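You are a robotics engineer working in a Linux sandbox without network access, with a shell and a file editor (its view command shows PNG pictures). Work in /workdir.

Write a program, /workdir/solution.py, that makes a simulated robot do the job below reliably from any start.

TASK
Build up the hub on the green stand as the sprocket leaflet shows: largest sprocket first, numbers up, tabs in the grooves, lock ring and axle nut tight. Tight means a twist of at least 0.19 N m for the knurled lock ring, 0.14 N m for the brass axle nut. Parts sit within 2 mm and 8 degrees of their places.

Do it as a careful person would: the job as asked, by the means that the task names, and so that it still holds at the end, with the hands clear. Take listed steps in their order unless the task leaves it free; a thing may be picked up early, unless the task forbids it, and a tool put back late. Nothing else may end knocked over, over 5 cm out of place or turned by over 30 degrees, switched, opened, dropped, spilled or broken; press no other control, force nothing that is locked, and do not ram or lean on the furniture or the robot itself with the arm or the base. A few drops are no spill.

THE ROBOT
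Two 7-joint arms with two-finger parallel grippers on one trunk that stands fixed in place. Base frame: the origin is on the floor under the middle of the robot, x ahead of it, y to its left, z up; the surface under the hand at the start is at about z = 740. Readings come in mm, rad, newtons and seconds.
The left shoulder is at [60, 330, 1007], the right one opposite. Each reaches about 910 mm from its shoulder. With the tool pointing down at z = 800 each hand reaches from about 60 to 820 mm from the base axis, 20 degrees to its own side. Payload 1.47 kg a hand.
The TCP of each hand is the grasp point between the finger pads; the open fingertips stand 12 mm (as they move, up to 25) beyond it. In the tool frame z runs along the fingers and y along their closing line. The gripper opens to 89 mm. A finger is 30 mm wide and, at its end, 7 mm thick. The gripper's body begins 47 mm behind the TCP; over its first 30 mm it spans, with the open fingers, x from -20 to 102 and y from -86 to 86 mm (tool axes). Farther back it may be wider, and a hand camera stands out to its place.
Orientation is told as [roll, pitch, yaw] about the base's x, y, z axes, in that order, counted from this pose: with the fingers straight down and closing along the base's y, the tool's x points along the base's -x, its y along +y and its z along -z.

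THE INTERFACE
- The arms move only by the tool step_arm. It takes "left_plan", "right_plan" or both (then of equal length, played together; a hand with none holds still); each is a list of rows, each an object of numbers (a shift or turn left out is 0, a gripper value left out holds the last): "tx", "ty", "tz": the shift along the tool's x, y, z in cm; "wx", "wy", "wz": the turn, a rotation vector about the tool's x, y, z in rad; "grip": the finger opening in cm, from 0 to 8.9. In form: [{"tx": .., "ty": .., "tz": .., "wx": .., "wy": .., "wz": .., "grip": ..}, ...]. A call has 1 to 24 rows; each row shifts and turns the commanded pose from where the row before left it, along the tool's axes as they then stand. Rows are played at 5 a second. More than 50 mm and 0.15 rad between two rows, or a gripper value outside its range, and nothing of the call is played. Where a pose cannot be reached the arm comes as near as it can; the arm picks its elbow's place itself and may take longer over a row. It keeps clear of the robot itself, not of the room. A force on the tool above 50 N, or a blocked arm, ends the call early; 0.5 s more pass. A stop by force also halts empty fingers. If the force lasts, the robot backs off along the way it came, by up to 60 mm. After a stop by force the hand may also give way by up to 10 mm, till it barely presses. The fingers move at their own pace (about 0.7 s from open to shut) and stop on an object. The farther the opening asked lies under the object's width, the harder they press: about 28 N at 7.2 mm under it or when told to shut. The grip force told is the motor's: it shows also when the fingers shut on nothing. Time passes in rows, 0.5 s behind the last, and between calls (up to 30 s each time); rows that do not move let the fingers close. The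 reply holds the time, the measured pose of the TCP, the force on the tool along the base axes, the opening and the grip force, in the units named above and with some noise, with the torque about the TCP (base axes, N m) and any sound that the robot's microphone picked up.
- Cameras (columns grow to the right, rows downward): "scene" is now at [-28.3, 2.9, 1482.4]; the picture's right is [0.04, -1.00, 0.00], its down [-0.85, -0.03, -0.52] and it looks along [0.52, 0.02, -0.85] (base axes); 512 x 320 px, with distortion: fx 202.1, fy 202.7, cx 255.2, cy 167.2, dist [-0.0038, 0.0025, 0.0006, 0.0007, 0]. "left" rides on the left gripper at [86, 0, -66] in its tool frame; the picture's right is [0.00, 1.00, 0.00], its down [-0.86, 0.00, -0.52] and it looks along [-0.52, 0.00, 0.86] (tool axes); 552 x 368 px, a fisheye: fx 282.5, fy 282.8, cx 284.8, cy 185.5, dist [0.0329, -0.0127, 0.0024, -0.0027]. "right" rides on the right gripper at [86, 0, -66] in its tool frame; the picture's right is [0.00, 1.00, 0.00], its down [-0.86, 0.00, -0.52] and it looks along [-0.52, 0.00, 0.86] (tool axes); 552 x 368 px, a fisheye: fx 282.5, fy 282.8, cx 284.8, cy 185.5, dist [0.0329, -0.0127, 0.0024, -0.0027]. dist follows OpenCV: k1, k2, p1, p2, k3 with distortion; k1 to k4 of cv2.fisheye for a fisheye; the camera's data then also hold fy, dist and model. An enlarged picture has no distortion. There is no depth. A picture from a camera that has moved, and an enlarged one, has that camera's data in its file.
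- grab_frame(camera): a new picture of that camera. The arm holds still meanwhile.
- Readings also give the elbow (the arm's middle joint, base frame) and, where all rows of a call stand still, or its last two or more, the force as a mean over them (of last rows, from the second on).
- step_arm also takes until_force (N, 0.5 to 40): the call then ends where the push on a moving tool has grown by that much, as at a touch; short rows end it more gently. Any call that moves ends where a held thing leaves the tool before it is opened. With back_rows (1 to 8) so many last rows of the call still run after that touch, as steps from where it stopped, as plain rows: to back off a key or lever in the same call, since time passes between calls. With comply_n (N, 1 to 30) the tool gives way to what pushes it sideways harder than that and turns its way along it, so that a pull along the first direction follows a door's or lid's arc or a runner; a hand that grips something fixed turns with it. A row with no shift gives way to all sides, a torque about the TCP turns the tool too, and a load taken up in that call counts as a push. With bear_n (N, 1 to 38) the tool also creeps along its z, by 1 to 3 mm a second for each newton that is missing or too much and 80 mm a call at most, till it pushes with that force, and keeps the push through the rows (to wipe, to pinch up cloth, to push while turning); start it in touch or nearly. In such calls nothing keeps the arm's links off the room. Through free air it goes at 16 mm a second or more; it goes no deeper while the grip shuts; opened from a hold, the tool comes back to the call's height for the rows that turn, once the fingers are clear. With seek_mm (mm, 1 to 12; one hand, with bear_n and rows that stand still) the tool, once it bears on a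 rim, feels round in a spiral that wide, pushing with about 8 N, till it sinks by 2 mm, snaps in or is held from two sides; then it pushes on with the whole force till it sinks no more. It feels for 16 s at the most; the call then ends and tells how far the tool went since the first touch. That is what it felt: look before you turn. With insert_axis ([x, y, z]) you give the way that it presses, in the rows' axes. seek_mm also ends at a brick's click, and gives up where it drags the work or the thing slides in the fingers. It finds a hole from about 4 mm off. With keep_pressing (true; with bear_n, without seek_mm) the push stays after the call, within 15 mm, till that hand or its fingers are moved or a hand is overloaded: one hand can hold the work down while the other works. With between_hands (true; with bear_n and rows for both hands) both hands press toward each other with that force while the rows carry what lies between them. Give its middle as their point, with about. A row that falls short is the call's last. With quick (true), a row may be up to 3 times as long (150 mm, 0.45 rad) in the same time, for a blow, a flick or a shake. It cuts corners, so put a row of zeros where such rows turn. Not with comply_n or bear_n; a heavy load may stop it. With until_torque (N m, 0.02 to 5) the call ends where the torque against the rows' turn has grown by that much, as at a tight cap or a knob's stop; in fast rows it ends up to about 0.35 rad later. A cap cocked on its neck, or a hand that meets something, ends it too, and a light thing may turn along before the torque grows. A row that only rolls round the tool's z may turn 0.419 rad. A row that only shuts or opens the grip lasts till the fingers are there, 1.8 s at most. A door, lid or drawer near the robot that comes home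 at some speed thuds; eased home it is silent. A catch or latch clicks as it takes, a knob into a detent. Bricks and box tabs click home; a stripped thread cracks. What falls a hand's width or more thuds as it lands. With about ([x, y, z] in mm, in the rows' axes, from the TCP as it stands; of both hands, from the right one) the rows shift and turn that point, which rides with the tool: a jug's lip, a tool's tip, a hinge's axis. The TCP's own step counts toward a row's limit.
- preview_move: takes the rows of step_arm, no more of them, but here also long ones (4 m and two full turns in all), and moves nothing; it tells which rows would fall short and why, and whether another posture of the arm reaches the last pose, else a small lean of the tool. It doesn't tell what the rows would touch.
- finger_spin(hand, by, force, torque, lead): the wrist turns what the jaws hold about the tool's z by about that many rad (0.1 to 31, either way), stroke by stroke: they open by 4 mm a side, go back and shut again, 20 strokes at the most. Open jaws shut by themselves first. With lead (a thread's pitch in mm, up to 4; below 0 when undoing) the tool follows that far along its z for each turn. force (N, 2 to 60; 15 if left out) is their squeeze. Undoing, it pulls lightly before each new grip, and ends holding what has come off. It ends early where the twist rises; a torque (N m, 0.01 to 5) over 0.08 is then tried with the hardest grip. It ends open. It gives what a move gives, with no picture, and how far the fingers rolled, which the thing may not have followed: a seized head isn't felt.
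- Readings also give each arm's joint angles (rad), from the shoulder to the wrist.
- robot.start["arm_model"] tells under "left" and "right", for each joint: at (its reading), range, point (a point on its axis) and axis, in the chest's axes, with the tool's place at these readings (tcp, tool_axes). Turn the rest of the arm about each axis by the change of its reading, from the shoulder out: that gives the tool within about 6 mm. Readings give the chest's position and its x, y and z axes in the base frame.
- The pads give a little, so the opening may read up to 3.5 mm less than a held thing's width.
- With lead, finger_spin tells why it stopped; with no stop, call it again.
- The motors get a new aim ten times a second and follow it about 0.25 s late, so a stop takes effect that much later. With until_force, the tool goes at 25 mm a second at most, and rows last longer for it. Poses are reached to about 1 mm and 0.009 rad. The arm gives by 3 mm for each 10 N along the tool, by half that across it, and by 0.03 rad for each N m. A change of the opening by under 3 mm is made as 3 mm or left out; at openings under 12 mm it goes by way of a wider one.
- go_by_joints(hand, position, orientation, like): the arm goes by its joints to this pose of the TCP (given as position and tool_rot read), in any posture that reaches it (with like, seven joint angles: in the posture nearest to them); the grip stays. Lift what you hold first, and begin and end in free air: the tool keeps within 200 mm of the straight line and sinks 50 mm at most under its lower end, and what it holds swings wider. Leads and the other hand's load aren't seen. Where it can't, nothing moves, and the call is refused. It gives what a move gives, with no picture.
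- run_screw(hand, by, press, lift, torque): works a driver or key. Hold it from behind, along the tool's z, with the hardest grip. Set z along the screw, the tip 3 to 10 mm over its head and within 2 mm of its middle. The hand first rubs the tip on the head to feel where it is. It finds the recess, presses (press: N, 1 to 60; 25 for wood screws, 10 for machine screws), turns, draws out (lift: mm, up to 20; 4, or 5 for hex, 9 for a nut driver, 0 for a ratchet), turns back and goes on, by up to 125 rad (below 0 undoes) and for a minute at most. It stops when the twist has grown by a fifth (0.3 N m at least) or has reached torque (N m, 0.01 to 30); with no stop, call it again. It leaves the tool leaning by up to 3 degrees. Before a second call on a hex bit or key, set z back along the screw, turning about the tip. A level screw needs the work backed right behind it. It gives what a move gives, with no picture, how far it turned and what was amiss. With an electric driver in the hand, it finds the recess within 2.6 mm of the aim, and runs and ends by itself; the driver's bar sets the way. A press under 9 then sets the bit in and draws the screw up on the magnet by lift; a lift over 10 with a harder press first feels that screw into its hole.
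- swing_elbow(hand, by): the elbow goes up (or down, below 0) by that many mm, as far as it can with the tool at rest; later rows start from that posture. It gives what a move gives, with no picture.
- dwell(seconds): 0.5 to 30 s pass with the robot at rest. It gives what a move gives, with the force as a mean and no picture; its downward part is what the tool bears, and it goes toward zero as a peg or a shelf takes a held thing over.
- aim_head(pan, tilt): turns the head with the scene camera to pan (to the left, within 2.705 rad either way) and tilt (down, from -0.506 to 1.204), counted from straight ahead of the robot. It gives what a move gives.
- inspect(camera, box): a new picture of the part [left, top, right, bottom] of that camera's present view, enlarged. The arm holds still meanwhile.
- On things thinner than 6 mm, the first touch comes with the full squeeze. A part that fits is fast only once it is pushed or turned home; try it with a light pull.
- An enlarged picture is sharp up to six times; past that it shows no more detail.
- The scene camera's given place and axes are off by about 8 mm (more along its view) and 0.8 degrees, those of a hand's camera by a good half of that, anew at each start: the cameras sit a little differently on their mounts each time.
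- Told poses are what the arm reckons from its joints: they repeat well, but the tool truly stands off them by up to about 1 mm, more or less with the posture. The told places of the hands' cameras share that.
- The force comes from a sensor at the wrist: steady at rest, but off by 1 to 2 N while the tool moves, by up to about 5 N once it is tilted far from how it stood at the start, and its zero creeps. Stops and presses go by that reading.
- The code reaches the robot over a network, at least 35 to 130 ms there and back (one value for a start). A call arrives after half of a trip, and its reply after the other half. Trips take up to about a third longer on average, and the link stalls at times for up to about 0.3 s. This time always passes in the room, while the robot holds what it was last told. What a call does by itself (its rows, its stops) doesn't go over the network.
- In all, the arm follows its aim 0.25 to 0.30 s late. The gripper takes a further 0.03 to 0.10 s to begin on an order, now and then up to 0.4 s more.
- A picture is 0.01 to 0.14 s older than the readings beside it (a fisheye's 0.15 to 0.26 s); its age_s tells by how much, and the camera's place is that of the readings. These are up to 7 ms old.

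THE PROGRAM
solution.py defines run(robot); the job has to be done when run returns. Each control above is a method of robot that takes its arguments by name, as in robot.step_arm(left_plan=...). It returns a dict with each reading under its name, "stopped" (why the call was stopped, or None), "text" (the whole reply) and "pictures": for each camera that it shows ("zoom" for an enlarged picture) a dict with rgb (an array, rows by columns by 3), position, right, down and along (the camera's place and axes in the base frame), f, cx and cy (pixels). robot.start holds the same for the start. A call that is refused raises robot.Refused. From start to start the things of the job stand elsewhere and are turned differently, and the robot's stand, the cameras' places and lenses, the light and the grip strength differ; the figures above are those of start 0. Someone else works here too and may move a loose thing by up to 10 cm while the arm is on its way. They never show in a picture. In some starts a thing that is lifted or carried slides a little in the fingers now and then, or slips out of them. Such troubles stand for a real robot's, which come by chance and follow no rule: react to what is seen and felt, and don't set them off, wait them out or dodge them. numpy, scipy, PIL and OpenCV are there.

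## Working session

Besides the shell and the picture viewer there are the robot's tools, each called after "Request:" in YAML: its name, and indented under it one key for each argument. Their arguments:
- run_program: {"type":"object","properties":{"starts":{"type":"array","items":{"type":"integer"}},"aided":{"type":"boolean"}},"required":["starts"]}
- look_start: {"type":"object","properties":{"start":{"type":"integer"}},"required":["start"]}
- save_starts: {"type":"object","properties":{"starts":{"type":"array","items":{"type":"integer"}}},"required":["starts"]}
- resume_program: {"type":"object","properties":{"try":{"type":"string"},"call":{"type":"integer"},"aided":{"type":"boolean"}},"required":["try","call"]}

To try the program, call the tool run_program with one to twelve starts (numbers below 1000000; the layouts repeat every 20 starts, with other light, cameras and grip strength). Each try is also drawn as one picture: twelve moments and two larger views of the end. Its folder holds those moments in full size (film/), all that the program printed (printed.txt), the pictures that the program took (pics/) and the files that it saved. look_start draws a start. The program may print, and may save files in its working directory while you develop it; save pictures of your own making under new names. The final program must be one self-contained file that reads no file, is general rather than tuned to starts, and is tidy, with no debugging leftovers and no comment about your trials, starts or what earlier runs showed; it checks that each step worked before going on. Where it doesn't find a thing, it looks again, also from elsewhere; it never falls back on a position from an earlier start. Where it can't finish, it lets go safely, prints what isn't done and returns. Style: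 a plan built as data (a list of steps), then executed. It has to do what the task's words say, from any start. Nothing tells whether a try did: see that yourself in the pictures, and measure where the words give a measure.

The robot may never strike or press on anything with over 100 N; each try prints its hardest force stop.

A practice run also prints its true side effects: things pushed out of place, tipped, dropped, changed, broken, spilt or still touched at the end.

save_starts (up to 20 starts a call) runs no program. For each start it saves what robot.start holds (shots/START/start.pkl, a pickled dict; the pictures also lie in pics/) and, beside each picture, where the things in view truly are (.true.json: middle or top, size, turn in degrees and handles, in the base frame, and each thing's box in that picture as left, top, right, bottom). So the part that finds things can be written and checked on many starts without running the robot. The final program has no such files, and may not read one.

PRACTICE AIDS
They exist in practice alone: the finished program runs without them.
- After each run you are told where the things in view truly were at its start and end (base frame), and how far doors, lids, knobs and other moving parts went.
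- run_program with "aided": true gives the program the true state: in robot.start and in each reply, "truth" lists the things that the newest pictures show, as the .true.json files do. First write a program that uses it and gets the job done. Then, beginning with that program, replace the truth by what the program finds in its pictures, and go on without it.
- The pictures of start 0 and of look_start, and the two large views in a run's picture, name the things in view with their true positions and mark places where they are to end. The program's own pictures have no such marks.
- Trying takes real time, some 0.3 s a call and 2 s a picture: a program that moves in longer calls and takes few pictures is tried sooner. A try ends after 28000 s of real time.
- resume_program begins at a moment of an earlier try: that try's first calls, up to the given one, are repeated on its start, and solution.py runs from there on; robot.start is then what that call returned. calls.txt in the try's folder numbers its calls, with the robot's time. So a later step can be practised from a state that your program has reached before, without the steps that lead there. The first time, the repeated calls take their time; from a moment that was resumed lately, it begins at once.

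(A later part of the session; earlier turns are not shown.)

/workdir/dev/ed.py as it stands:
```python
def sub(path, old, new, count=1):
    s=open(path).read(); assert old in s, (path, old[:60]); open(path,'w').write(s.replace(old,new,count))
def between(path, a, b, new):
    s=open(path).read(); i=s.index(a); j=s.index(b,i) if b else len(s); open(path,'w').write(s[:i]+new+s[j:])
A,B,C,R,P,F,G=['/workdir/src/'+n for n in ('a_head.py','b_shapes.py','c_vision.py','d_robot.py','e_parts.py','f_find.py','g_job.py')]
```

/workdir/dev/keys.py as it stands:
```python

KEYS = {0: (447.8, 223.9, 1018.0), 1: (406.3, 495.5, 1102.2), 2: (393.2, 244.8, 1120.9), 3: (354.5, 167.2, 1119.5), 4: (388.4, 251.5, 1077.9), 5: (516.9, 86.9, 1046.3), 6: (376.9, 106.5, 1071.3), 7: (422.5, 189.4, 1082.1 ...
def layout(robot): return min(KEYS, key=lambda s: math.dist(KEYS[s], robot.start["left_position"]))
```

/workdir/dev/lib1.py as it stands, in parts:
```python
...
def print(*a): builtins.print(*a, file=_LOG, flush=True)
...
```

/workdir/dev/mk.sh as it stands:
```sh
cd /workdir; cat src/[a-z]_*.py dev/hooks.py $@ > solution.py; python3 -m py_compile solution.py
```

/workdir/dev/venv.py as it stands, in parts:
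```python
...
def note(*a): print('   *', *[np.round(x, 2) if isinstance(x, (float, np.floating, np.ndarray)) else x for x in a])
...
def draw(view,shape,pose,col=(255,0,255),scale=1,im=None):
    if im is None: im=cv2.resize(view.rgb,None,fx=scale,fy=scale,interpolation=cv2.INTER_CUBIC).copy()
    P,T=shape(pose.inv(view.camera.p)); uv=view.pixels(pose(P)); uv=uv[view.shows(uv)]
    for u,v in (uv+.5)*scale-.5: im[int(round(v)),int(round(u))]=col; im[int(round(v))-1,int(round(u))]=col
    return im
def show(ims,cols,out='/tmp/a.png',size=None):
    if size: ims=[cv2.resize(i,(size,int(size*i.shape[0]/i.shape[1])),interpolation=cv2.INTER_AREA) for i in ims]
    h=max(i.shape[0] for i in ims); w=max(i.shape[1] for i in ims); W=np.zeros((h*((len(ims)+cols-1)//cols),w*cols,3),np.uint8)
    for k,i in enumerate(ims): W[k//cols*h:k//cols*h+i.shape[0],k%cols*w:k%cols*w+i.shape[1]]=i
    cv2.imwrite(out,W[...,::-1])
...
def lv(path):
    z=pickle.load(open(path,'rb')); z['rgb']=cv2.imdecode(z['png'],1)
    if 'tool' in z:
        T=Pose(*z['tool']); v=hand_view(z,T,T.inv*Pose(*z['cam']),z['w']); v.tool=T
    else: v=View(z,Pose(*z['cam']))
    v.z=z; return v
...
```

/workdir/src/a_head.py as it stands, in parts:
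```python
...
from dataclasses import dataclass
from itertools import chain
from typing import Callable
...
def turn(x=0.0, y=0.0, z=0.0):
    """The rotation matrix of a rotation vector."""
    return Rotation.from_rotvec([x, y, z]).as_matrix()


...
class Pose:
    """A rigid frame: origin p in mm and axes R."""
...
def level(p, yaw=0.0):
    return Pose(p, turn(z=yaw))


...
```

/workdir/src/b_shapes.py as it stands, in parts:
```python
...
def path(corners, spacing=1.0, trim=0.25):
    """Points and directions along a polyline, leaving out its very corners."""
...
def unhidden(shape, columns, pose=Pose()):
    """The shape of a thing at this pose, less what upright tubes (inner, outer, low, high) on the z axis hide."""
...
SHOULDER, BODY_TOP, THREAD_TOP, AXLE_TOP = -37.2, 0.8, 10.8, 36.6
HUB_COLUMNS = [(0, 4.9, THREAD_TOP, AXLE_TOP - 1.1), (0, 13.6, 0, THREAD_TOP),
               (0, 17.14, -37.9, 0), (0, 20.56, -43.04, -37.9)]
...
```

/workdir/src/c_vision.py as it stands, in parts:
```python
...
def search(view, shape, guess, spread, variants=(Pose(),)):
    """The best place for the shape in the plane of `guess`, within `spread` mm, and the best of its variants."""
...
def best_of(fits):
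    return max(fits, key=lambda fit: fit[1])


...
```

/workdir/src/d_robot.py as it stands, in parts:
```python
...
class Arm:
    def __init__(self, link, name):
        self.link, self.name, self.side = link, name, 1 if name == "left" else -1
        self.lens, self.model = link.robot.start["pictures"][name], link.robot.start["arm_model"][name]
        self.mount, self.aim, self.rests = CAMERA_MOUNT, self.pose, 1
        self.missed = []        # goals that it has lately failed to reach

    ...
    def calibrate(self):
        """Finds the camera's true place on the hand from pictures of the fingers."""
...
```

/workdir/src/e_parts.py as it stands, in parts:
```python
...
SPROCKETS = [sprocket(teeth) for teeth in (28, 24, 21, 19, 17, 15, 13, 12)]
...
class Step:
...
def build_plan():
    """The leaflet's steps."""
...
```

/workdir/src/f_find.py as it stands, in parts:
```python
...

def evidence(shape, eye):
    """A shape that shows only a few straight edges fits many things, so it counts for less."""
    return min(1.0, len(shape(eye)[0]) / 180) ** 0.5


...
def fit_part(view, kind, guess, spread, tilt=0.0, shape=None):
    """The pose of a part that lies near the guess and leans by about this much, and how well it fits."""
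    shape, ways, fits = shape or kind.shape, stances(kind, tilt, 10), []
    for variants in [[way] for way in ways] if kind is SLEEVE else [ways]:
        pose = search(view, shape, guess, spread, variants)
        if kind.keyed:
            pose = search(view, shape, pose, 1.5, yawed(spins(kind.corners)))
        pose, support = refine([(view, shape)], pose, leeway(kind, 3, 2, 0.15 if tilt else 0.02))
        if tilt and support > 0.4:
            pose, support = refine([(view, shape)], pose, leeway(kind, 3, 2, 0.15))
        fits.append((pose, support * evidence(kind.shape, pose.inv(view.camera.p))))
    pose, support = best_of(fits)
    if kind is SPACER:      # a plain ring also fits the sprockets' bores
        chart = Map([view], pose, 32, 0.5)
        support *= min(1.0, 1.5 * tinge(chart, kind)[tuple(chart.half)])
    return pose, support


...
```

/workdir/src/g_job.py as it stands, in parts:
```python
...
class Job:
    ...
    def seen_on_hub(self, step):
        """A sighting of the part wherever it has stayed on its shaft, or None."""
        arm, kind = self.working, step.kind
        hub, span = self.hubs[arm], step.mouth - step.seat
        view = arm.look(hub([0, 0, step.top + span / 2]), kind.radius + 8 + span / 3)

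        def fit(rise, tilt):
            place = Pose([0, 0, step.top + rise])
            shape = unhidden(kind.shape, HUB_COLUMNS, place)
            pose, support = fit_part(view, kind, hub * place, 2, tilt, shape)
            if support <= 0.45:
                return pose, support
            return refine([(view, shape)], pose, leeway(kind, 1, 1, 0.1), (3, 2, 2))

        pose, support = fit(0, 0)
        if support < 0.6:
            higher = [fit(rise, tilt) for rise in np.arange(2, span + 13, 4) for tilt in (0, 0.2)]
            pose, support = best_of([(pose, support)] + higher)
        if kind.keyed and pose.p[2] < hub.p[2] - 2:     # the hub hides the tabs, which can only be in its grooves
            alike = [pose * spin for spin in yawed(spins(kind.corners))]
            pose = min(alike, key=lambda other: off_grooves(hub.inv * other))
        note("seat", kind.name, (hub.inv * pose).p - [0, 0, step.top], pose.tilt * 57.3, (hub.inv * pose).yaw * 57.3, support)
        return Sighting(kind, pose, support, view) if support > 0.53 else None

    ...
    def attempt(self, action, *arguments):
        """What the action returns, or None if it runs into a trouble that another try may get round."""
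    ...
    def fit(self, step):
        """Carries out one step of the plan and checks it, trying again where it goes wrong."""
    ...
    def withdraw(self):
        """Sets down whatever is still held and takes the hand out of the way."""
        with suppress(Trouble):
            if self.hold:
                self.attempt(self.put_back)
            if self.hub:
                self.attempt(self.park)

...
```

View /tmp/a.png

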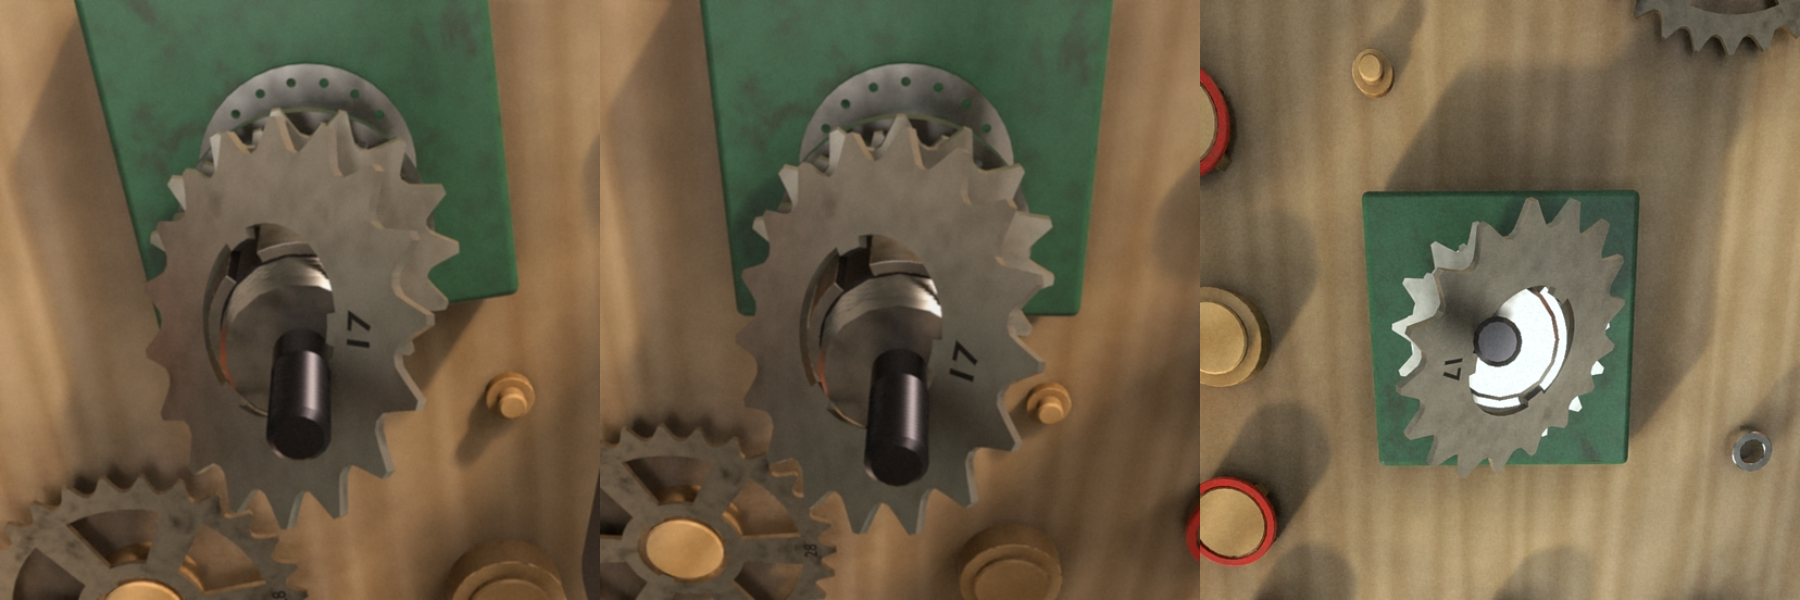

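```bash
cd /workdir && ls dev; grep -l "start.pkl\|resume" dev/*.py; cat > /tmp/hang.py <<'EOF'
exec(open('/workdir/dev/venv.py').read())
hub=level([485.18,-39.29,874.72]); kind=SPROCKETS[4]; ims=[]
for n in (326,329):
    view=lv(f'/workdir/runs/057_start3/v{n}.pkl'); best=[]
    for z in (2,8):
      for tilt in kind.tilts:
        t=time.time(); place=Pose([0,0,z]); shape=unhidden(kind.shape,HUB_COLUMNS,place)
        pose,s=fit_part(view,kind,hub*place,12,tilt,shape); best.append((pose,s))
        print(n,z,tilt,(hub.inv*pose).p,round(pose.tilt,2),round(pose.yaw,2),round(s,2),round(time.time()-t,1))
    ims.append(draw(view,kind.shape,best_of(best)[0]))
show(ims,2)
EOF
python3 /tmp/hang.py; sed -n 140,164p src/b_shapes.py
```

```text
bundle.py
cal.py
drops.py
e1.py
e10.py
e11.py
e12.py
e13.py
e14.py
e15.py
e16.py
e17.py
e18.py
e2.py
e20.py
e21.py
e22.py
e23.py
e24.py
e25.py
e26.py
e27.py
e28.py
e29.py
e3.py
e30.py
e31.py
e32.py
e33.py
e4.py
e5.py
e6.py
e7.py
e8.py
e9.py
ed.py
env.py
final.sh
flat.py
hooks.py
keys.py
labels.py
lib0.py
lib1.py
lib2.py
m1.py
m2.py
meas.py
mk.sh
mont.py
pv.py
res.py
seg.sh
sh1.py
sheet.py
sum.sh
t1.py
t10.py
t11.py
t12.py
t13.py
t14.py
t15.py
t16.py
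t17.py
t18.py
t19.py
t2.py
t20.py
t3.py
t4.py
t5.py
t6.py
t7.py
t8.py
t9.py
venv.py
vis.py
dev/venv.py
326 2 0.15 [-2.85 -0.86  1.62] 0.18 0.15 0.17 0.5
326 2 0.3 [-0.93 -2.94  2.75] 0.35 -0.34 0.21 0.5
326 2 0.5 [-1.9  -0.02  0.94] 0.46 -0.29 0.22 0.5
326 2 0.7 [10.33 -0.74  1.92] 0.7 -1.16 0.25 0.5
326 8 0.15 [-1.56 -2.83  9.14] 0.09 0.02 0.19 0.5
326 8 0.3 [-0.32 -4.07  8.21] 0.23 1.5 0.22 0.5
326 8 0.5 [-3.12 -1.97  6.16] 0.5 0.19 0.23 0.3
326 8 0.7 [ 0.8 -5.1  8.8] 0.68 -2.97 0.24 0.3
329 2 0.15 [ 1.44 -1.56  0.52] 0.16 2.41 0.2 0.3
329 2 0.3 [-2.34  2.45  2.59] 0.29 1.26 0.16 0.3
329 2 0.5 [11.65 -0.15  2.88] 0.51 0.3 0.22 0.3
329 2 0.7 [ 9.16 -6.3   3.01] 0.72 -2.77 0.24 0.3
329 8 0.15 [11.89 -2.16  6.87] 0.2 0.18 0.17 0.3
329 8 0.3 [11.99 -3.37  7.67] 0.31 2.83 0.22 0.3
329 8 0.5 [10.45 -6.86  8.52] 0.46 -1.35 0.21 0.3
329 8 0.7 [10.93 -6.87  9.27] 0.68 -1.46 0.23 0.3
    """The nut with two of its flats facing along x."""
    return plate(path([polar(9.66, math.pi / 6 + k * math.pi / 3) for k in range(7)], 0.5), 9.0, arc(5.26, spacing=0.5))


# The hub's frame lies on top of the grooved body, with a groove towards -x.
SHOULDER, BODY_TOP, THREAD_TOP, AXLE_TOP = -37.2, 0.8, 10.8, 36.6
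HUB_COLUMNS = [(0, 4.9, THREAD_TOP, AXLE_TOP - 1.1), (0, 13.6, 0, THREAD_TOP),
               (0, 17.14, -37.9, 0), (0, 20.56, -43.04, -37.9)]


def hub_top_shape(eye):
    """The axle and the top of the lock ring's thread."""
    towards = math.atan2(eye[1], eye[0])
    return joined(arc(13.3, THREAD_TOP, spacing=0.7), arc(4.8, THREAD_TOP, towards - 1.3, towards + 1.3, 0.5),
                  arc(3.87, AXLE_TOP, spacing=0.7), arc(4.92, 35.5, towards + 1.7, towards + 4.58, 0.7),
                  sides(eye, 4.87, 19, 35), sides(eye, 4.8, 11, 17))


def hub_shape():
    half, hole = 0.2, arc(1.12, -43, spacing=0.7)
    groove = joined(*[path([polar(17.1, a, -37.6), polar(17.1, a, -1)]) for a in (-half, half)])
    land = arc(17.1, 0, half, 2 * math.pi / 3 - half)
    body = joined(arc(28.93, -43), repeated((hole[0] + [24.4, 0, 0], hole[1]), 18, math.pi / 2), arc(20.56, -37.6),
                  repeated(joined(groove, land), 3, math.pi))
    return unhidden(lambda eye: joined(body, sides(eye, 17.1, -37.6, 0), hub_top_shape(eye)), HUB_COLUMNS)
```

```bash
cd /workdir && cat src/c_vision.py | sed -n 60,164p; cat > /tmp/hang.py <<'EOF'
exec(open('/workdir/dev/venv.py').read())
hub=level([485.18,-39.29,874.72]); kind=SPROCKETS[4]; ims=[]
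for n in (326,329,334):
    view=lv(f'/workdir/runs/057_start3/v{n}.pkl'); best=[]
    for z in (2,):
      for tilt in (0.7,0.8,0.9,1.0):
        t=time.time(); place=Pose([0,0,z]); shape=None
        pose,s=fit_part(view,kind,hub*place,12,tilt,shape); best.append((pose,s))
        print(n,z,tilt,(hub.inv*pose).p,round(pose.tilt,2),round(pose.yaw,2),round(s,2),round(time.time()-t,1))
    ims.append(draw(view,kind.shape,best_of(best)[0]))
show(ims,3,size=600)
EOF
python3 /tmp/hang.py
```

```text
        self.half = np.ceil(np.broadcast_to(half, 2) / cell).astype(int)
        x, y = np.meshgrid(*(np.arange(-n, n + 1) * cell for n in self.half))
        points = plane(np.stack([x, y, 0 * x], -1))
        self.rgb = np.zeros(x.shape + (3,), np.float32)
        field = np.zeros(x.shape, np.complex64)
        for view in views:
            uv = view.pixels(points)
            seen = view.shows(uv)
            blur = 0.5 * cell * view.f / np.linalg.norm(view.camera.p - plane.p)
            tone = sample(cv2.GaussianBlur(view.tone, (0, 0), max(blur, 0.5)), uv)
            gx, gy = (cv2.Sobel(tone, cv2.CV_32F, i, 1 - i) / 8 for i in (1, 0))
            edges = ((gx + 1j * gy) ** 2).sum(2) / ((gx * gx + gy * gy).sum(2) + 0.018 ** 2)
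            field[seen], self.rgb[seen] = edges[seen], sample(view.rgb, uv)[seen]
        self.spectrum = fft2(field, [next_fast_len(n) for n in x.shape])

    def match(self, shape):
        """How well the shape's edges lie on the map's, for each place of its origin. The shape
        is drawn as the camera would see it in the middle."""
        (points, tangents), eye = shape(self.eye), self.eye
        ends = [eye[:2] + (q - eye)[:, :2] * (eye[2] / (eye[2] - q[:, 2:])) for q in (points, points + 0.1 * tangents)]
        angle = np.arctan2(*(ends[1] - ends[0]).T[::-1])
        cells = -np.round(ends[0][:, ::-1] / self.cell).astype(int) % self.spectrum.shape
        stamp = np.zeros_like(self.spectrum)
        np.add.at(stamp, tuple(cells.T), -np.exp(-2j * angle) / max(len(cells), 1))
        return ifft2(fft2(stamp) * self.spectrum).real[:self.rgb.shape[0], :self.rgb.shape[1]].copy()

    def pose(self, column, row):
        return self.plane * Pose([*(np.array([column, row]) - self.half) * self.cell, 0])


def search(view, shape, guess, spread, variants=(Pose(),)):
    """The best place for the shape in the plane of `guess`, within `spread` mm, and the best of its variants."""
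    radius = np.linalg.norm(shape(guess.inv(view.camera.p))[0], axis=1).max(initial=1)
    chart = Map([view], guess, radius + spread, float(np.clip((radius + spread) / 110, 0.3, 0.7)))
    n = int(spread / chart.cell)
    low, best = chart.half[0] - n, (-1.0, guess)
    for variant in variants:
        scores = chart.match(posed(shape, variant))[low:low + 2 * n + 1, low:low + 2 * n + 1]
        _, score, _, (column, row) = cv2.minMaxLoc(scores)
        if score > best[0]:
            best = score, chart.pose(column + low, row + low) * variant
    return best[1]


def best_of(fits):
    return max(fits, key=lambda fit: fit[1])


def refine(pairs, pose, slack, reaches=(7, 5, 3, 2, 2)):
    """Fits the pose of a thing to (view, shape) pairs. `slack` is how far it may go along and
    about its own axes (mm, rad). Returns the pose and the share of its edges that are seen."""
    moved, glare, support = np.zeros(6), 0.0, 0.0
    stiffness = np.diag(np.append(1 / np.maximum(slack, 1e-6) ** 2, 4.0))
    for reach in reaches:
        rows, offsets, clears = [], [], []
        for view, shape in pairs:
            points, tangents = shape(pose.inv(view.camera.p))
            shown = view.shows(view.pixels(pose(points)), reach + 3)
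            points, tangents = points[shown], tangents[shown]
            if len(points) < 12:
                return pose, 0.0
            uv = view.pixels(pose(points))
            normal = (view.pixels(pose(points + 0.01 * tangents)) - uv)[:, ::-1] * [1, -1]
            normal /= np.linalg.norm(normal, axis=1, keepdims=True) + 1e-12
            offset, clear, rise = view.edges_near(uv, normal, reach)
            pull = np.stack([((view.pixels(pose(points + 0.01 * axis)) - uv) * normal).sum(1) * 100
                             for axis in np.eye(3)], 1)
            rows.append(np.column_stack([pull, np.cross(points, pull), rise]))
            offsets.append(offset), clears.append(clear)
        rows, offset, clear = np.vstack(rows), np.concatenate(offsets), np.concatenate(clears)
        step = np.append(np.zeros(6), glare)
        for width in reach * np.array([0.6, 0.4, 0.3, 0.25]):
            weight = clear ** 2 / (1 + ((offset - rows @ step) / width) ** 2) ** 2
            step = np.linalg.solve(rows.T * weight @ rows + stiffness,
                                   rows.T * weight @ offset - stiffness @ np.append(moved, 0))
        pose, moved, glare = pose * Pose(step[:3], turn(*step[3:6])), moved + step[:6], step[6]
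        support = float(np.mean(np.exp(-0.5 * (offset - rows @ step) ** 2) * (clear > 0.3)))
    return pose, support


def hand_view(picture, tool, mount, opening):
    """A hand camera's view, with the fingers masked."""
    view = View(picture, tool * mount)
    tip, y = fingertip(opening), opening / 2
    for side in (-1, 1):
        for xs, ys, zs in (((-15.5, 15.5), (y - 0.3, y + 7.3), (tip - 40, tip)),
                           ((-12, 13), (y + 1, y + 16), (tip - 42, tip - 10)),
                           ((-12, 14), (y - 3, y + 26), (-47, tip - 36))):
            view.hide(tool([(a, side * b, c) for a in xs for b in ys for c in zs]))
    return view


def fit_mount(picture, opening):
    """Where a hand's camera truly sits, from a picture of its own fingers, and how well that fits."""
    view, shape = View(picture, CAMERA_MOUNT), finger_shape(opening)
    facing = Pose([0, 0, fingertip(opening)], turn(y=0.75 * math.pi))
    best, jitter = (Pose(), 0.0), np.random.default_rng(0)
    for depth in range(-15, 16, 3):
        seen = search(view, posed(shape, facing.inv), facing * Pose([0, 0, depth]), 18)
        for k in range(5):
            nudge = Pose(jitter.normal(0, 0.3, 3), turn(*jitter.normal(0, 0.01, 3)))
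            start = (seen if k < 3 else best[0] * facing) * nudge * facing.inv
            fit = refine([(view, shape)], start, [10, 10, 10, 0.02, 0.02, 0.02], (6, 4, 3, 2, 2, 1.5))
            best = best_of([best, fit])
    return best[0].inv * CAMERA_MOUNT, best[1]
326 2 0.7 [5.69 3.82 1.2 ] 0.7 2.0 0.23 0.2
326 2 0.8 [ 7.46 -4.37  3.2 ] 0.78 -2.33 0.28 0.2
326 2 0.9 [ 5.17 -3.68  2.62] 0.9 -0.0 0.31 0.2
326 2 1.0 [ 7.49 -4.37  2.24] 0.97 -2.22 0.28 0.4
329 2 0.7 [5.45 4.97 0.29] 0.67 1.99 0.23 0.2
329 2 0.8 [ 5.7  -3.72  3.31] 0.82 -0.02 0.35 0.2
329 2 0.9 [ 7.64 -0.06  0.97] 0.86 -1.57 0.25 0.2
329 2 1.0 [ 7.59 -4.6   2.33] 0.98 -0.01 0.29 0.4
334 2 0.7 [5.55 0.91 1.29] 0.71 0.19 0.31 0.2
334 2 0.8 [ 7.    0.69 -1.29] 0.78 0.19 0.33 0.3
334 2 0.9 [ 4.37 -4.12  0.18] 0.91 -0.01 0.38 0.2
334 2 1.0 [ 3.78 -4.42  0.67] 0.97 -0.08 0.33 0.4
```

View /tmp/a.png

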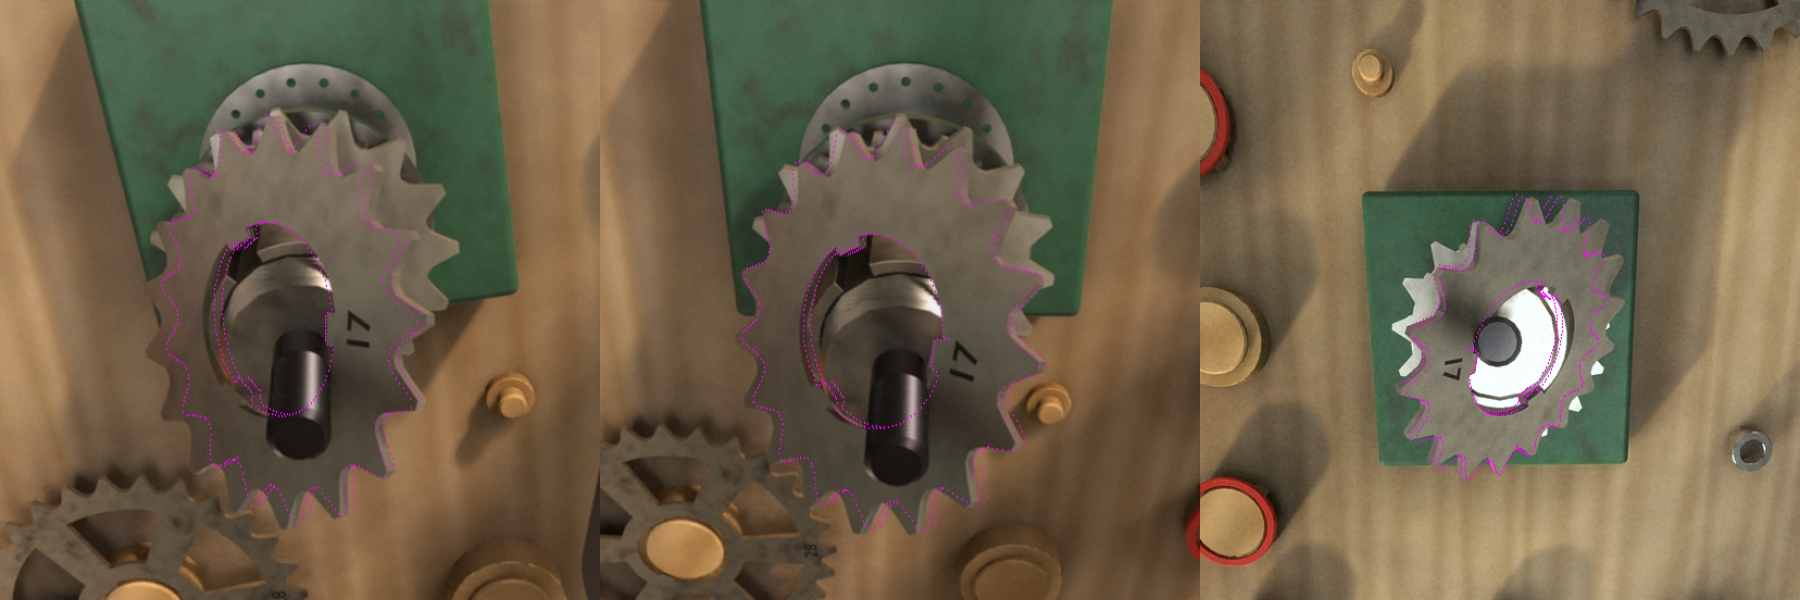

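```bash
cd /workdir && cat > /tmp/e3.py <<'EOF'
exec(open('/workdir/dev/ed.py').read())
sub(F, '''        pose = search(view, shape, guess, spread, variants)
        if kind.keyed:
''', '''        pose = search(view, shape, guess, spread, variants)
        for angle in (0.1, 0.07, 0.04) if tilt > 0.25 and kind.flat_grasps else ():
            pose = search(view, shape, pose, 3, wobbles(angle))
        if kind.keyed:
''')
sub(F, '''def evidence(shape, eye):''', '''def wobbles(angle):
    """Small turns about all axes."""
    return [Pose(R=turn(x, y, z / 2)) for x, y, z in product((0, -angle, angle), repeat=3)]


def evidence(shape, eye):''')
sub(A, 'from itertools import chain', 'from itertools import chain, product')
EOF
python3 /tmp/e3.py; sed -i 's/for tilt in (0.7,0.8,0.9,1.0)/for tilt in (0.5,0.7,0.85,1.0)/; s/for z in (2,)/for z in (2,8)/' /tmp/hang.py; python3 /tmp/hang.py
```

```text
326 2 0.5 [-2.37  1.79  3.76] 0.54 1.5 0.23 0.6
326 2 0.7 [7.03 2.66 0.95] 0.73 0.17 0.24 0.4
326 2 0.85 [ 6.02 -3.82  2.94] 0.86 -0.05 0.8 0.3
326 2 1.0 [ 6.02 -3.82  2.94] 0.86 -0.05 0.8 0.5
326 8 0.5 [-3.12 -1.97  6.16] 0.5 0.19 0.23 0.3
326 8 0.7 [7.71 2.26 3.7 ] 0.81 -0.54 0.24 0.3
326 8 0.85 [7.57 0.21 6.9 ] 0.85 -0.17 0.22 0.6
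326 8 1.0 [ 6.02 -3.82  2.94] 0.86 -0.05 0.8 0.9
329 2 0.5 [ 6.22 -3.59  2.86] 0.85 -0.05 0.83 0.5
329 2 0.7 [4.51 3.11 1.47] 0.63 1.99 0.26 0.3
329 2 0.85 [ 6.22 -3.59  2.86] 0.85 -0.05 0.82 0.5
329 2 1.0 [ 6.22 -3.59  2.85] 0.85 -0.05 0.82 0.7
329 8 0.5 [10.23 -7.23  8.67] 0.7 2.8 0.22 0.3
329 8 0.7 [4.33 0.63 6.27] 0.68 2.01 0.27 0.3
329 8 0.85 [ 6.22 -3.59  2.86] 0.85 -0.05 0.82 0.3
329 8 1.0 [ 6.22 -3.59  2.85] 0.85 -0.05 0.83 0.5
334 2 0.5 [-1.17 -4.88  0.27] 0.66 1.86 0.3 0.3
334 2 0.7 [6.65 0.73 0.  ] 0.77 0.2 0.35 0.3
334 2 0.85 [ 5.71 -4.57  2.88] 0.85 -0.05 0.83 0.3
334 2 1.0 [ 5.71 -4.57  2.88] 0.85 -0.05 0.83 0.6
334 8 0.5 [-2.09 -3.83  8.73] 0.48 -1.88 0.25 0.4
334 8 0.7 [ 5.71 -4.57  2.88] 0.85 -0.05 0.83 0.4
334 8 0.85 [ 5.71 -4.57  2.88] 0.85 -0.05 0.83 0.3
334 8 1.0 [ 5.71 -4.57  2.88] 0.85 -0.05 0.84 0.5
```

```bash
cd /workdir && cat > /tmp/e4.py <<'EOF'
exec(open('/workdir/dev/ed.py').read())
sub(G, '''        """A sighting of the part wherever it has stayed on its shaft, or None."""''',
 '''        """A sighting of the part wherever it has stayed on its shaft or hangs round the axle, or None."""''')
sub(G, '''        def fit(rise, tilt):
            place = Pose([0, 0, step.top + rise])
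            shape = unhidden(kind.shape, HUB_COLUMNS, place)
            pose, support = fit_part(view, kind, hub * place, 2, tilt, shape)
''', '''        def fit(top, tilt, spread):
            place = Pose([0, 0, top])
            shape = unhidden(kind.shape, HUB_COLUMNS, place)
            pose, support = fit_part(view, kind, hub * place, spread, tilt, shape)
''')
sub(G, '''        pose, support = fit(0, 0)
        if support < 0.6:
            higher = [fit(rise, tilt) for rise in np.arange(2, span + 13, 4) for tilt in (0, 0.2)]
            pose, support = best_of([(pose, support)] + higher)
''', '''        pose, support = fit(step.top, 0, 2)
        higher = [(step.top + rise, tilt, 2) for rise in np.arange(2, span + 13, 4) for tilt in (0, 0.2)]
        hanging = [(THREAD_TOP + kind.height + rise - 11 * tilt, tilt, kind.bore - 3)
                   for tilt in np.arange(0, 1.1, 0.15) for rise in (-2, 2)]
        for guesses in higher, hanging:
            if support < 0.6:
                pose, support = best_of([(pose, support)] + [fit(*guess) for guess in guesses])
''')
EOF
python3 /tmp/e4.py
cat > dev/t21.py <<'EOF'
def run(robot):
    kinds, h, short = SPROCKETS[::-1][:6], SHOULDER, []
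    for k in kinds: short.append(Step(k, BODY_TOP, h)); h += k.height
    plan = short + [s for s in build_plan() if s.kind not in kinds]
    job = Job(robot, plan); job.done = 3
    job.hub = job.bench = level([485.18, -39.29, 874.72], 0.001); job.head_error = np.array([10, -0.3, 0])
    job.hubs = {job.arms[0]: job.hub, job.arms[1]: level([485.02, -40.36, 874.85], 0.002)}
    job.places = [level([0, 0, s.top], y) for s, y in zip(plan, (-2.09, 2.09, -2.09))]
    for arm in job.arms: arm.calibrate()
    note('review', job.attempt(job.review, plan[3]))
    job.fit(plan[3]); job.withdraw()
EOF
sh dev/mk.sh dev/keys.py dev/t21.py; sed -n 322,328p runs/057_start3/calls.txt | cut -c1-150
```

```text
322 693.7 s inspect
323 695.8 s step_arm
324 697.0 s step_arm
325 699.3 s step_arm
326 699.4 s inspect
327 704.3 s preview_move
328 706.2 s step_arm
```

Request:
resume_program:
  try: "057_start3"
  call: 325
  aided: true

```text
start 3: the program crashed; ended at 699 s after 0 calls; force stops 0; side effects: none; picture: runs/058_start3/film.png
truly, at the start (base frame, mm): spoke guard middle [568.0, 270.0, 762.0], turned -90.0 degrees; twenty-eight-tooth sprocket middle [572.0, 120.0, 762.0], turned -90.0 degrees; spacer ring middle [352.0, 181.0, 760.0], turned -90.0 degrees; twenty-four-tooth sprocket middle [575.0, -340.0, 762.0], turned -90.0 degrees; spacer ring middle [358.0, 111.0, 760.0], turned -90.0 degrees; twenty-one-tooth sprocket middle [410.0, 265.0, 762.0], turned -90.0 degrees; spacer ring middle [358.0, 41.0, 760.0], turned -90.0 degrees; nineteen-tooth sprocket middle [585.0, -210.0, 762.0], turned -90.0 degrees; spacer ring middle [358.0, -123.0, 760.0], turned -90.0 degrees; seventeen-tooth sprocket middle [445.0, 139.0, 762.0], turned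 -90.0 degrees; spacer ring middle [365.0, -190.0, 760.0], turned -90.0 degrees; fifteen-tooth sprocket middle [485.0, -191.0, 762.0], turned -90.0 degrees; spacer ring middle [368.0, -258.0, 760.0], turned -90.0 degrees; thirteen-tooth sprocket middle [362.0, -41.0, 762.0], turned -90.0 degrees; spacer ring middle [380.0, -326.0, 760.0], turned -90.0 degrees; twelve-tooth sprocket middle [468.0, -286.0, 762.0], turned -90.0 degrees
truly, at the end (base frame, mm): spoke guard middle [568.0, 270.0, 762.0], turned -90.0 degrees; twenty-eight-tooth sprocket middle [572.0, 121.0, 762.0], turned -90.0 degrees; spacer ring middle [352.0, 181.0, 760.0], turned -90.0 degrees; twenty-four-tooth sprocket middle [575.0, -340.0, 762.0], turned -90.0 degrees; spacer ring middle [358.0, 111.0, 760.0], turned -90.0 degrees; twenty-one-tooth sprocket middle [410.0, 265.0, 762.0], turned -90.0 degrees; spacer ring middle [358.0, 41.0, 760.0], turned -90.0 degrees; nineteen-tooth sprocket middle [585.0, -210.0, 762.0], turned -90.0 degrees; spacer ring middle [358.0, -123.0, 760.0], turned -90.0 degrees; seventeen-tooth sprocket middle [490.0, -44.0, 876.0], turned -102.0 degrees; spacer ring middle [365.0, -191.0, 760.0], turned -90.0 degrees; fifteen-tooth sprocket middle [484.0, -39.0, 842.0], turned 150.0 degrees; spacer ring middle [368.0, -259.0, 760.0], turned -90.0 degrees; thirteen-tooth sprocket middle [486.0, -39.0, 840.0], turned 30.0 degrees; spacer ring middle [380.0, -326.0, 760.0], turned -90.0 degrees; twelve-tooth sprocket middle [485.0, -41.0, 838.0], turned -90.0 degrees
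Traceback (most recent call last):
  File "solution.py", line 1991, in run
    job = Job(robot, plan); job.done = 3
  File "solution.py", line 1072, in __init__
    self.head = Head(self.link)
                ~~~~^^^^^^^^^^^
  File "solution.py", line 463, in __init__
    self.link, self.whole = link, link.robot.start["pictures"]["scene"]
                                  ~~~~~~~~~~~~~~~~~~~~~~~~~~~~^^^^^^^^^
KeyError: 'scene'
```

```bash
cd /workdir && python3 - <<'EOF'
import pickle,json,numpy as np
s=pickle.load(open('shots/3/start.pkl','rb')) if __import__('os').path.exists('shots/3/start.pkl') else pickle.load(open('shots/0/start.pkl','rb'))
m=json.dumps(s['arm_model'],default=lambda a:np.asarray(a).tolist())
open('dev/resume.py','w').write(f'''
def patch_start(robot):
    st = robot.start; st.setdefault("arm_model", {m})
    st["pictures"] = {{c: robot.grab_frame(camera=c)["pictures"][c] for c in ("scene", "left", "right")}}
''')
EOF
sed -i 's/^    job = Job(robot, plan); job.done = 3/    patch_start(robot); job = Job(robot, plan); job.done = 3/' dev/t21.py; sh dev/mk.sh dev/keys.py dev/resume.py dev/t21.py
```

```text
(no output)
```

Request:
resume_program:
  try: "057_start3"
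  call: 325
  aided: true

```text
start 3: the program crashed; ended at 699 s after 0 calls; force stops 0; side effects: none; picture: runs/059_start3/film.png
truly, at the start (base frame, mm): spoke guard middle [568.0, 270.0, 762.0], turned -90.0 degrees; twenty-eight-tooth sprocket middle [572.0, 120.0, 762.0], turned -90.0 degrees; spacer ring middle [352.0, 181.0, 760.0], turned -90.0 degrees; twenty-four-tooth sprocket middle [575.0, -340.0, 762.0], turned -90.0 degrees; spacer ring middle [358.0, 111.0, 760.0], turned -90.0 degrees; twenty-one-tooth sprocket middle [410.0, 265.0, 762.0], turned -90.0 degrees; spacer ring middle [358.0, 41.0, 760.0], turned -90.0 degrees; nineteen-tooth sprocket middle [585.0, -210.0, 762.0], turned -90.0 degrees; spacer ring middle [358.0, -123.0, 760.0], turned -90.0 degrees; seventeen-tooth sprocket middle [445.0, 139.0, 762.0], turned -90.0 degrees; spacer ring middle [365.0, -190.0, 760.0], turned -90.0 degrees; fifteen-tooth sprocket middle [485.0, -191.0, 762.0], turned -90.0 degrees; spacer ring middle [368.0, -258.0, 760.0], turned -90.0 degrees; thirteen-tooth sprocket middle [362.0, -41.0, 762.0], turned -90.0 degrees; spacer ring middle [380.0, -326.0, 760.0], turned -90.0 degrees; twelve-tooth sprocket middle [468.0, -286.0, 762.0], turned -90.0 degrees
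truly, at the end (base frame, mm): spoke guard middle [568.0, 270.0, 762.0], turned -90.0 degrees; twenty-eight-tooth sprocket middle [572.0, 121.0, 762.0], turned -90.0 degrees; spacer ring middle [352.0, 181.0, 760.0], turned -90.0 degrees; twenty-four-tooth sprocket middle [575.0, -340.0, 762.0], turned -90.0 degrees; spacer ring middle [358.0, 111.0, 760.0], turned -90.0 degrees; twenty-one-tooth sprocket middle [410.0, 265.0, 762.0], turned -90.0 degrees; spacer ring middle [358.0, 41.0, 760.0], turned -90.0 degrees; nineteen-tooth sprocket middle [585.0, -210.0, 762.0], turned -90.0 degrees; spacer ring middle [358.0, -123.0, 760.0], turned -90.0 degrees; seventeen-tooth sprocket middle [490.0, -44.0, 876.0], turned -102.0 degrees; spacer ring middle [365.0, -191.0, 760.0], turned -90.0 degrees; fifteen-tooth sprocket middle [484.0, -39.0, 842.0], turned 150.0 degrees; spacer ring middle [368.0, -259.0, 760.0], turned -90.0 degrees; thirteen-tooth sprocket middle [486.0, -39.0, 840.0], turned 30.0 degrees; spacer ring middle [380.0, -326.0, 760.0], turned -90.0 degrees; axle sleeve middle [597.0, -91.0, 755.0], turned -44.0 degrees
"run"](Robot())
  File "solution.py", line 1995, in run
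    patch_start(robot); job = Job(robot, plan); job.done = 3
    ~~~~~~~~~~~^^^^^^^
  File "solution.py", line 1989, in patch_start
    st = robot.start; st.setdefault("arm_model", {"left": {"at": [1.06029, -0.51173, -0.39392, 2.03785, -0.18989, 1.58144, -2.43124], "range": [[-3.05433, 3.05433], [-2.02458, 2.05949], [-3.05433, 3.05433], [-0.05236, 3.15905], [-3.05433, 3.05433], [-1.65806, 3.10669], [-3.05433, 3.05433]], "point": [[60.0, 330.0, 0.0], [60.0, 330.0, 0.0], [-10.1, 455.2, 255.5], [28.1, 428.2, 279.2], [296.6, 216.4, 359.2], [296.6, 216.4, 359.2], [354.3, 166.9, 262.2]], "axis": [[0.0, 0.0, -1.0], [0.8725, 0.4887, 0.0], [0.2393, -0.4273, -0.8719], [0.6422, 0.7432, -0.1879], [-0.758, 0.6522, -0.0112], [0.6522, 0.7581, 0.0008], [-0.001, -0.0002, 1.0]], "slides": [false, false, false, false, false, false, false], "tcp": [354.4, 166.9, 112.4], "tool_axes": [[-1.0, 0.0, -0.001], [0.0, 1.0, 0.0002], [0.001, 0.0002, -1.0]]}, "right": {"at": [1.38562, -0.57666, -0.83933, 2.20487, -0.42761, 1.36537, -2.41554], "range": [[-3.05433, 3.05433], [-2.02458, 2.05949], [-3.05433, 3.05433], [-0.05236, 3.15905], [-3.05433, 3.05433], [-1.65806, 3.10669], [-3.05433, 3.05433]], "point": [[60.0, -330.0, 0.0], [60.0, -330.0, 0.0], [30.6, -487.0, 245.6], [74.4, -465.3, 264.7], [357.1, -257.0, 264.2], [357.1, -257.0, 264.2], [414.0, -206.5, 167.2]], "axis": [[0.0, 0.0, 1.0], [-0.9829, 0.1842, 0.0], [-0.1004, -0.5359, 0.8383], [-0.5416, 0.7362, 0.4057], [0.7319, 0.6504, -0.2033], [-0.6643, 0.7474, -0.0004], [0.0008, 0.0002, -1.0]], "slides": [false, false, false, false, false, false, false], "tcp": [414.1, -206.5, 17.4], "tool_axes": [[-1.0, -0.0006, -0.0008], [-0.0006, 1.0, 0.0002], [0.0008, 0.0002, -1.0]]}})
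                                                                                                                                                                                                                                                                                                                                                                                                                                                                                                                                                                                                                                                                           ^^^^^
NameError: name 'false' is not defined. Did you mean: 'False'?
```

```bash
cd /workdir; cut -c1-190 runs/059_start3/log.txt | head -90
```

```text
(no output)
```

```bash
cd /workdir && sed -i 's/false/False/g' dev/resume.py; sh dev/mk.sh dev/keys.py dev/resume.py dev/t21.py
```

```text
(no output)
```

Request:
resume_program:
  try: "057_start3"
  call: 325
  aided: true

```text
start 3: the program ran to its end; ended at 997 s after 109 calls; force stops 0; side effects: none; picture: runs/060_start3/film.png
truly, at the start (base frame, mm): spoke guard middle [568.0, 270.0, 762.0], turned -90.0 degrees; twenty-eight-tooth sprocket middle [572.0, 120.0, 762.0], turned -90.0 degrees; spacer ring middle [352.0, 181.0, 760.0], turned -90.0 degrees; twenty-four-tooth sprocket middle [575.0, -340.0, 762.0], turned -90.0 degrees; spacer ring middle [358.0, 111.0, 760.0], turned -90.0 degrees; twenty-one-tooth sprocket middle [410.0, 265.0, 762.0], turned -90.0 degrees; spacer ring middle [358.0, 41.0, 760.0], turned -90.0 degrees; nineteen-tooth sprocket middle [585.0, -210.0, 762.0], turned -90.0 degrees; spacer ring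 middle [358.0, -123.0, 760.0], turned -90.0 degrees; seventeen-tooth sprocket middle [445.0, 139.0, 762.0], turned -90.0 degrees; spacer ring middle [365.0, -190.0, 760.0], turned -90.0 degrees; fifteen-tooth sprocket middle [485.0, -191.0, 762.0], turned -90.0 degrees; spacer ring middle [368.0, -258.0, 760.0], turned -90.0 degrees; thirteen-tooth sprocket middle [362.0, -41.0, 762.0], turned -90.0 degrees; spacer ring middle [380.0, -326.0, 760.0], turned -90.0 degrees; twelve-tooth sprocket middle [468.0, -286.0, 762.0], turned -90.0 degrees
truly, at the end (base frame, mm): spoke guard middle [568.0, 270.0, 762.0], turned -90.0 degrees; twenty-eight-tooth sprocket middle [572.0, 121.0, 762.0], turned -90.0 degrees; spacer ring middle [352.0, 181.0, 760.0], turned -90.0 degrees; twenty-four-tooth sprocket middle [575.0, -340.0, 762.0], turned -90.0 degrees; spacer ring middle [358.0, 111.0, 760.0], turned -90.0 degrees; twenty-one-tooth sprocket middle [410.0, 265.0, 762.0], turned -90.0 degrees; spacer ring middle [358.0, 41.0, 760.0], turned -90.0 degrees; nineteen-tooth sprocket middle [585.0, -210.0, 762.0], turned -90.0 degrees; spacer ring middle [358.0, -123.0, 760.0], turned -90.0 degrees; seventeen-tooth sprocket middle [485.0, -41.0, 844.0], turned -90.0 degrees; spacer ring middle [365.0, -191.0, 760.0], turned -90.0 degrees; fifteen-tooth sprocket middle [484.0, -39.0, 842.0], turned 151.0 degrees; spacer ring middle [368.0, -259.0, 760.0], turned -90.0 degrees; spacer ring middle [380.0, -327.0, 760.0], turned -90.0 degrees; axle sleeve middle [597.0, -91.0, 755.0], turned -44.0 degrees; knurled lock ring middle [458.0, -378.0, 761.0], turned -90.0 degrees
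```

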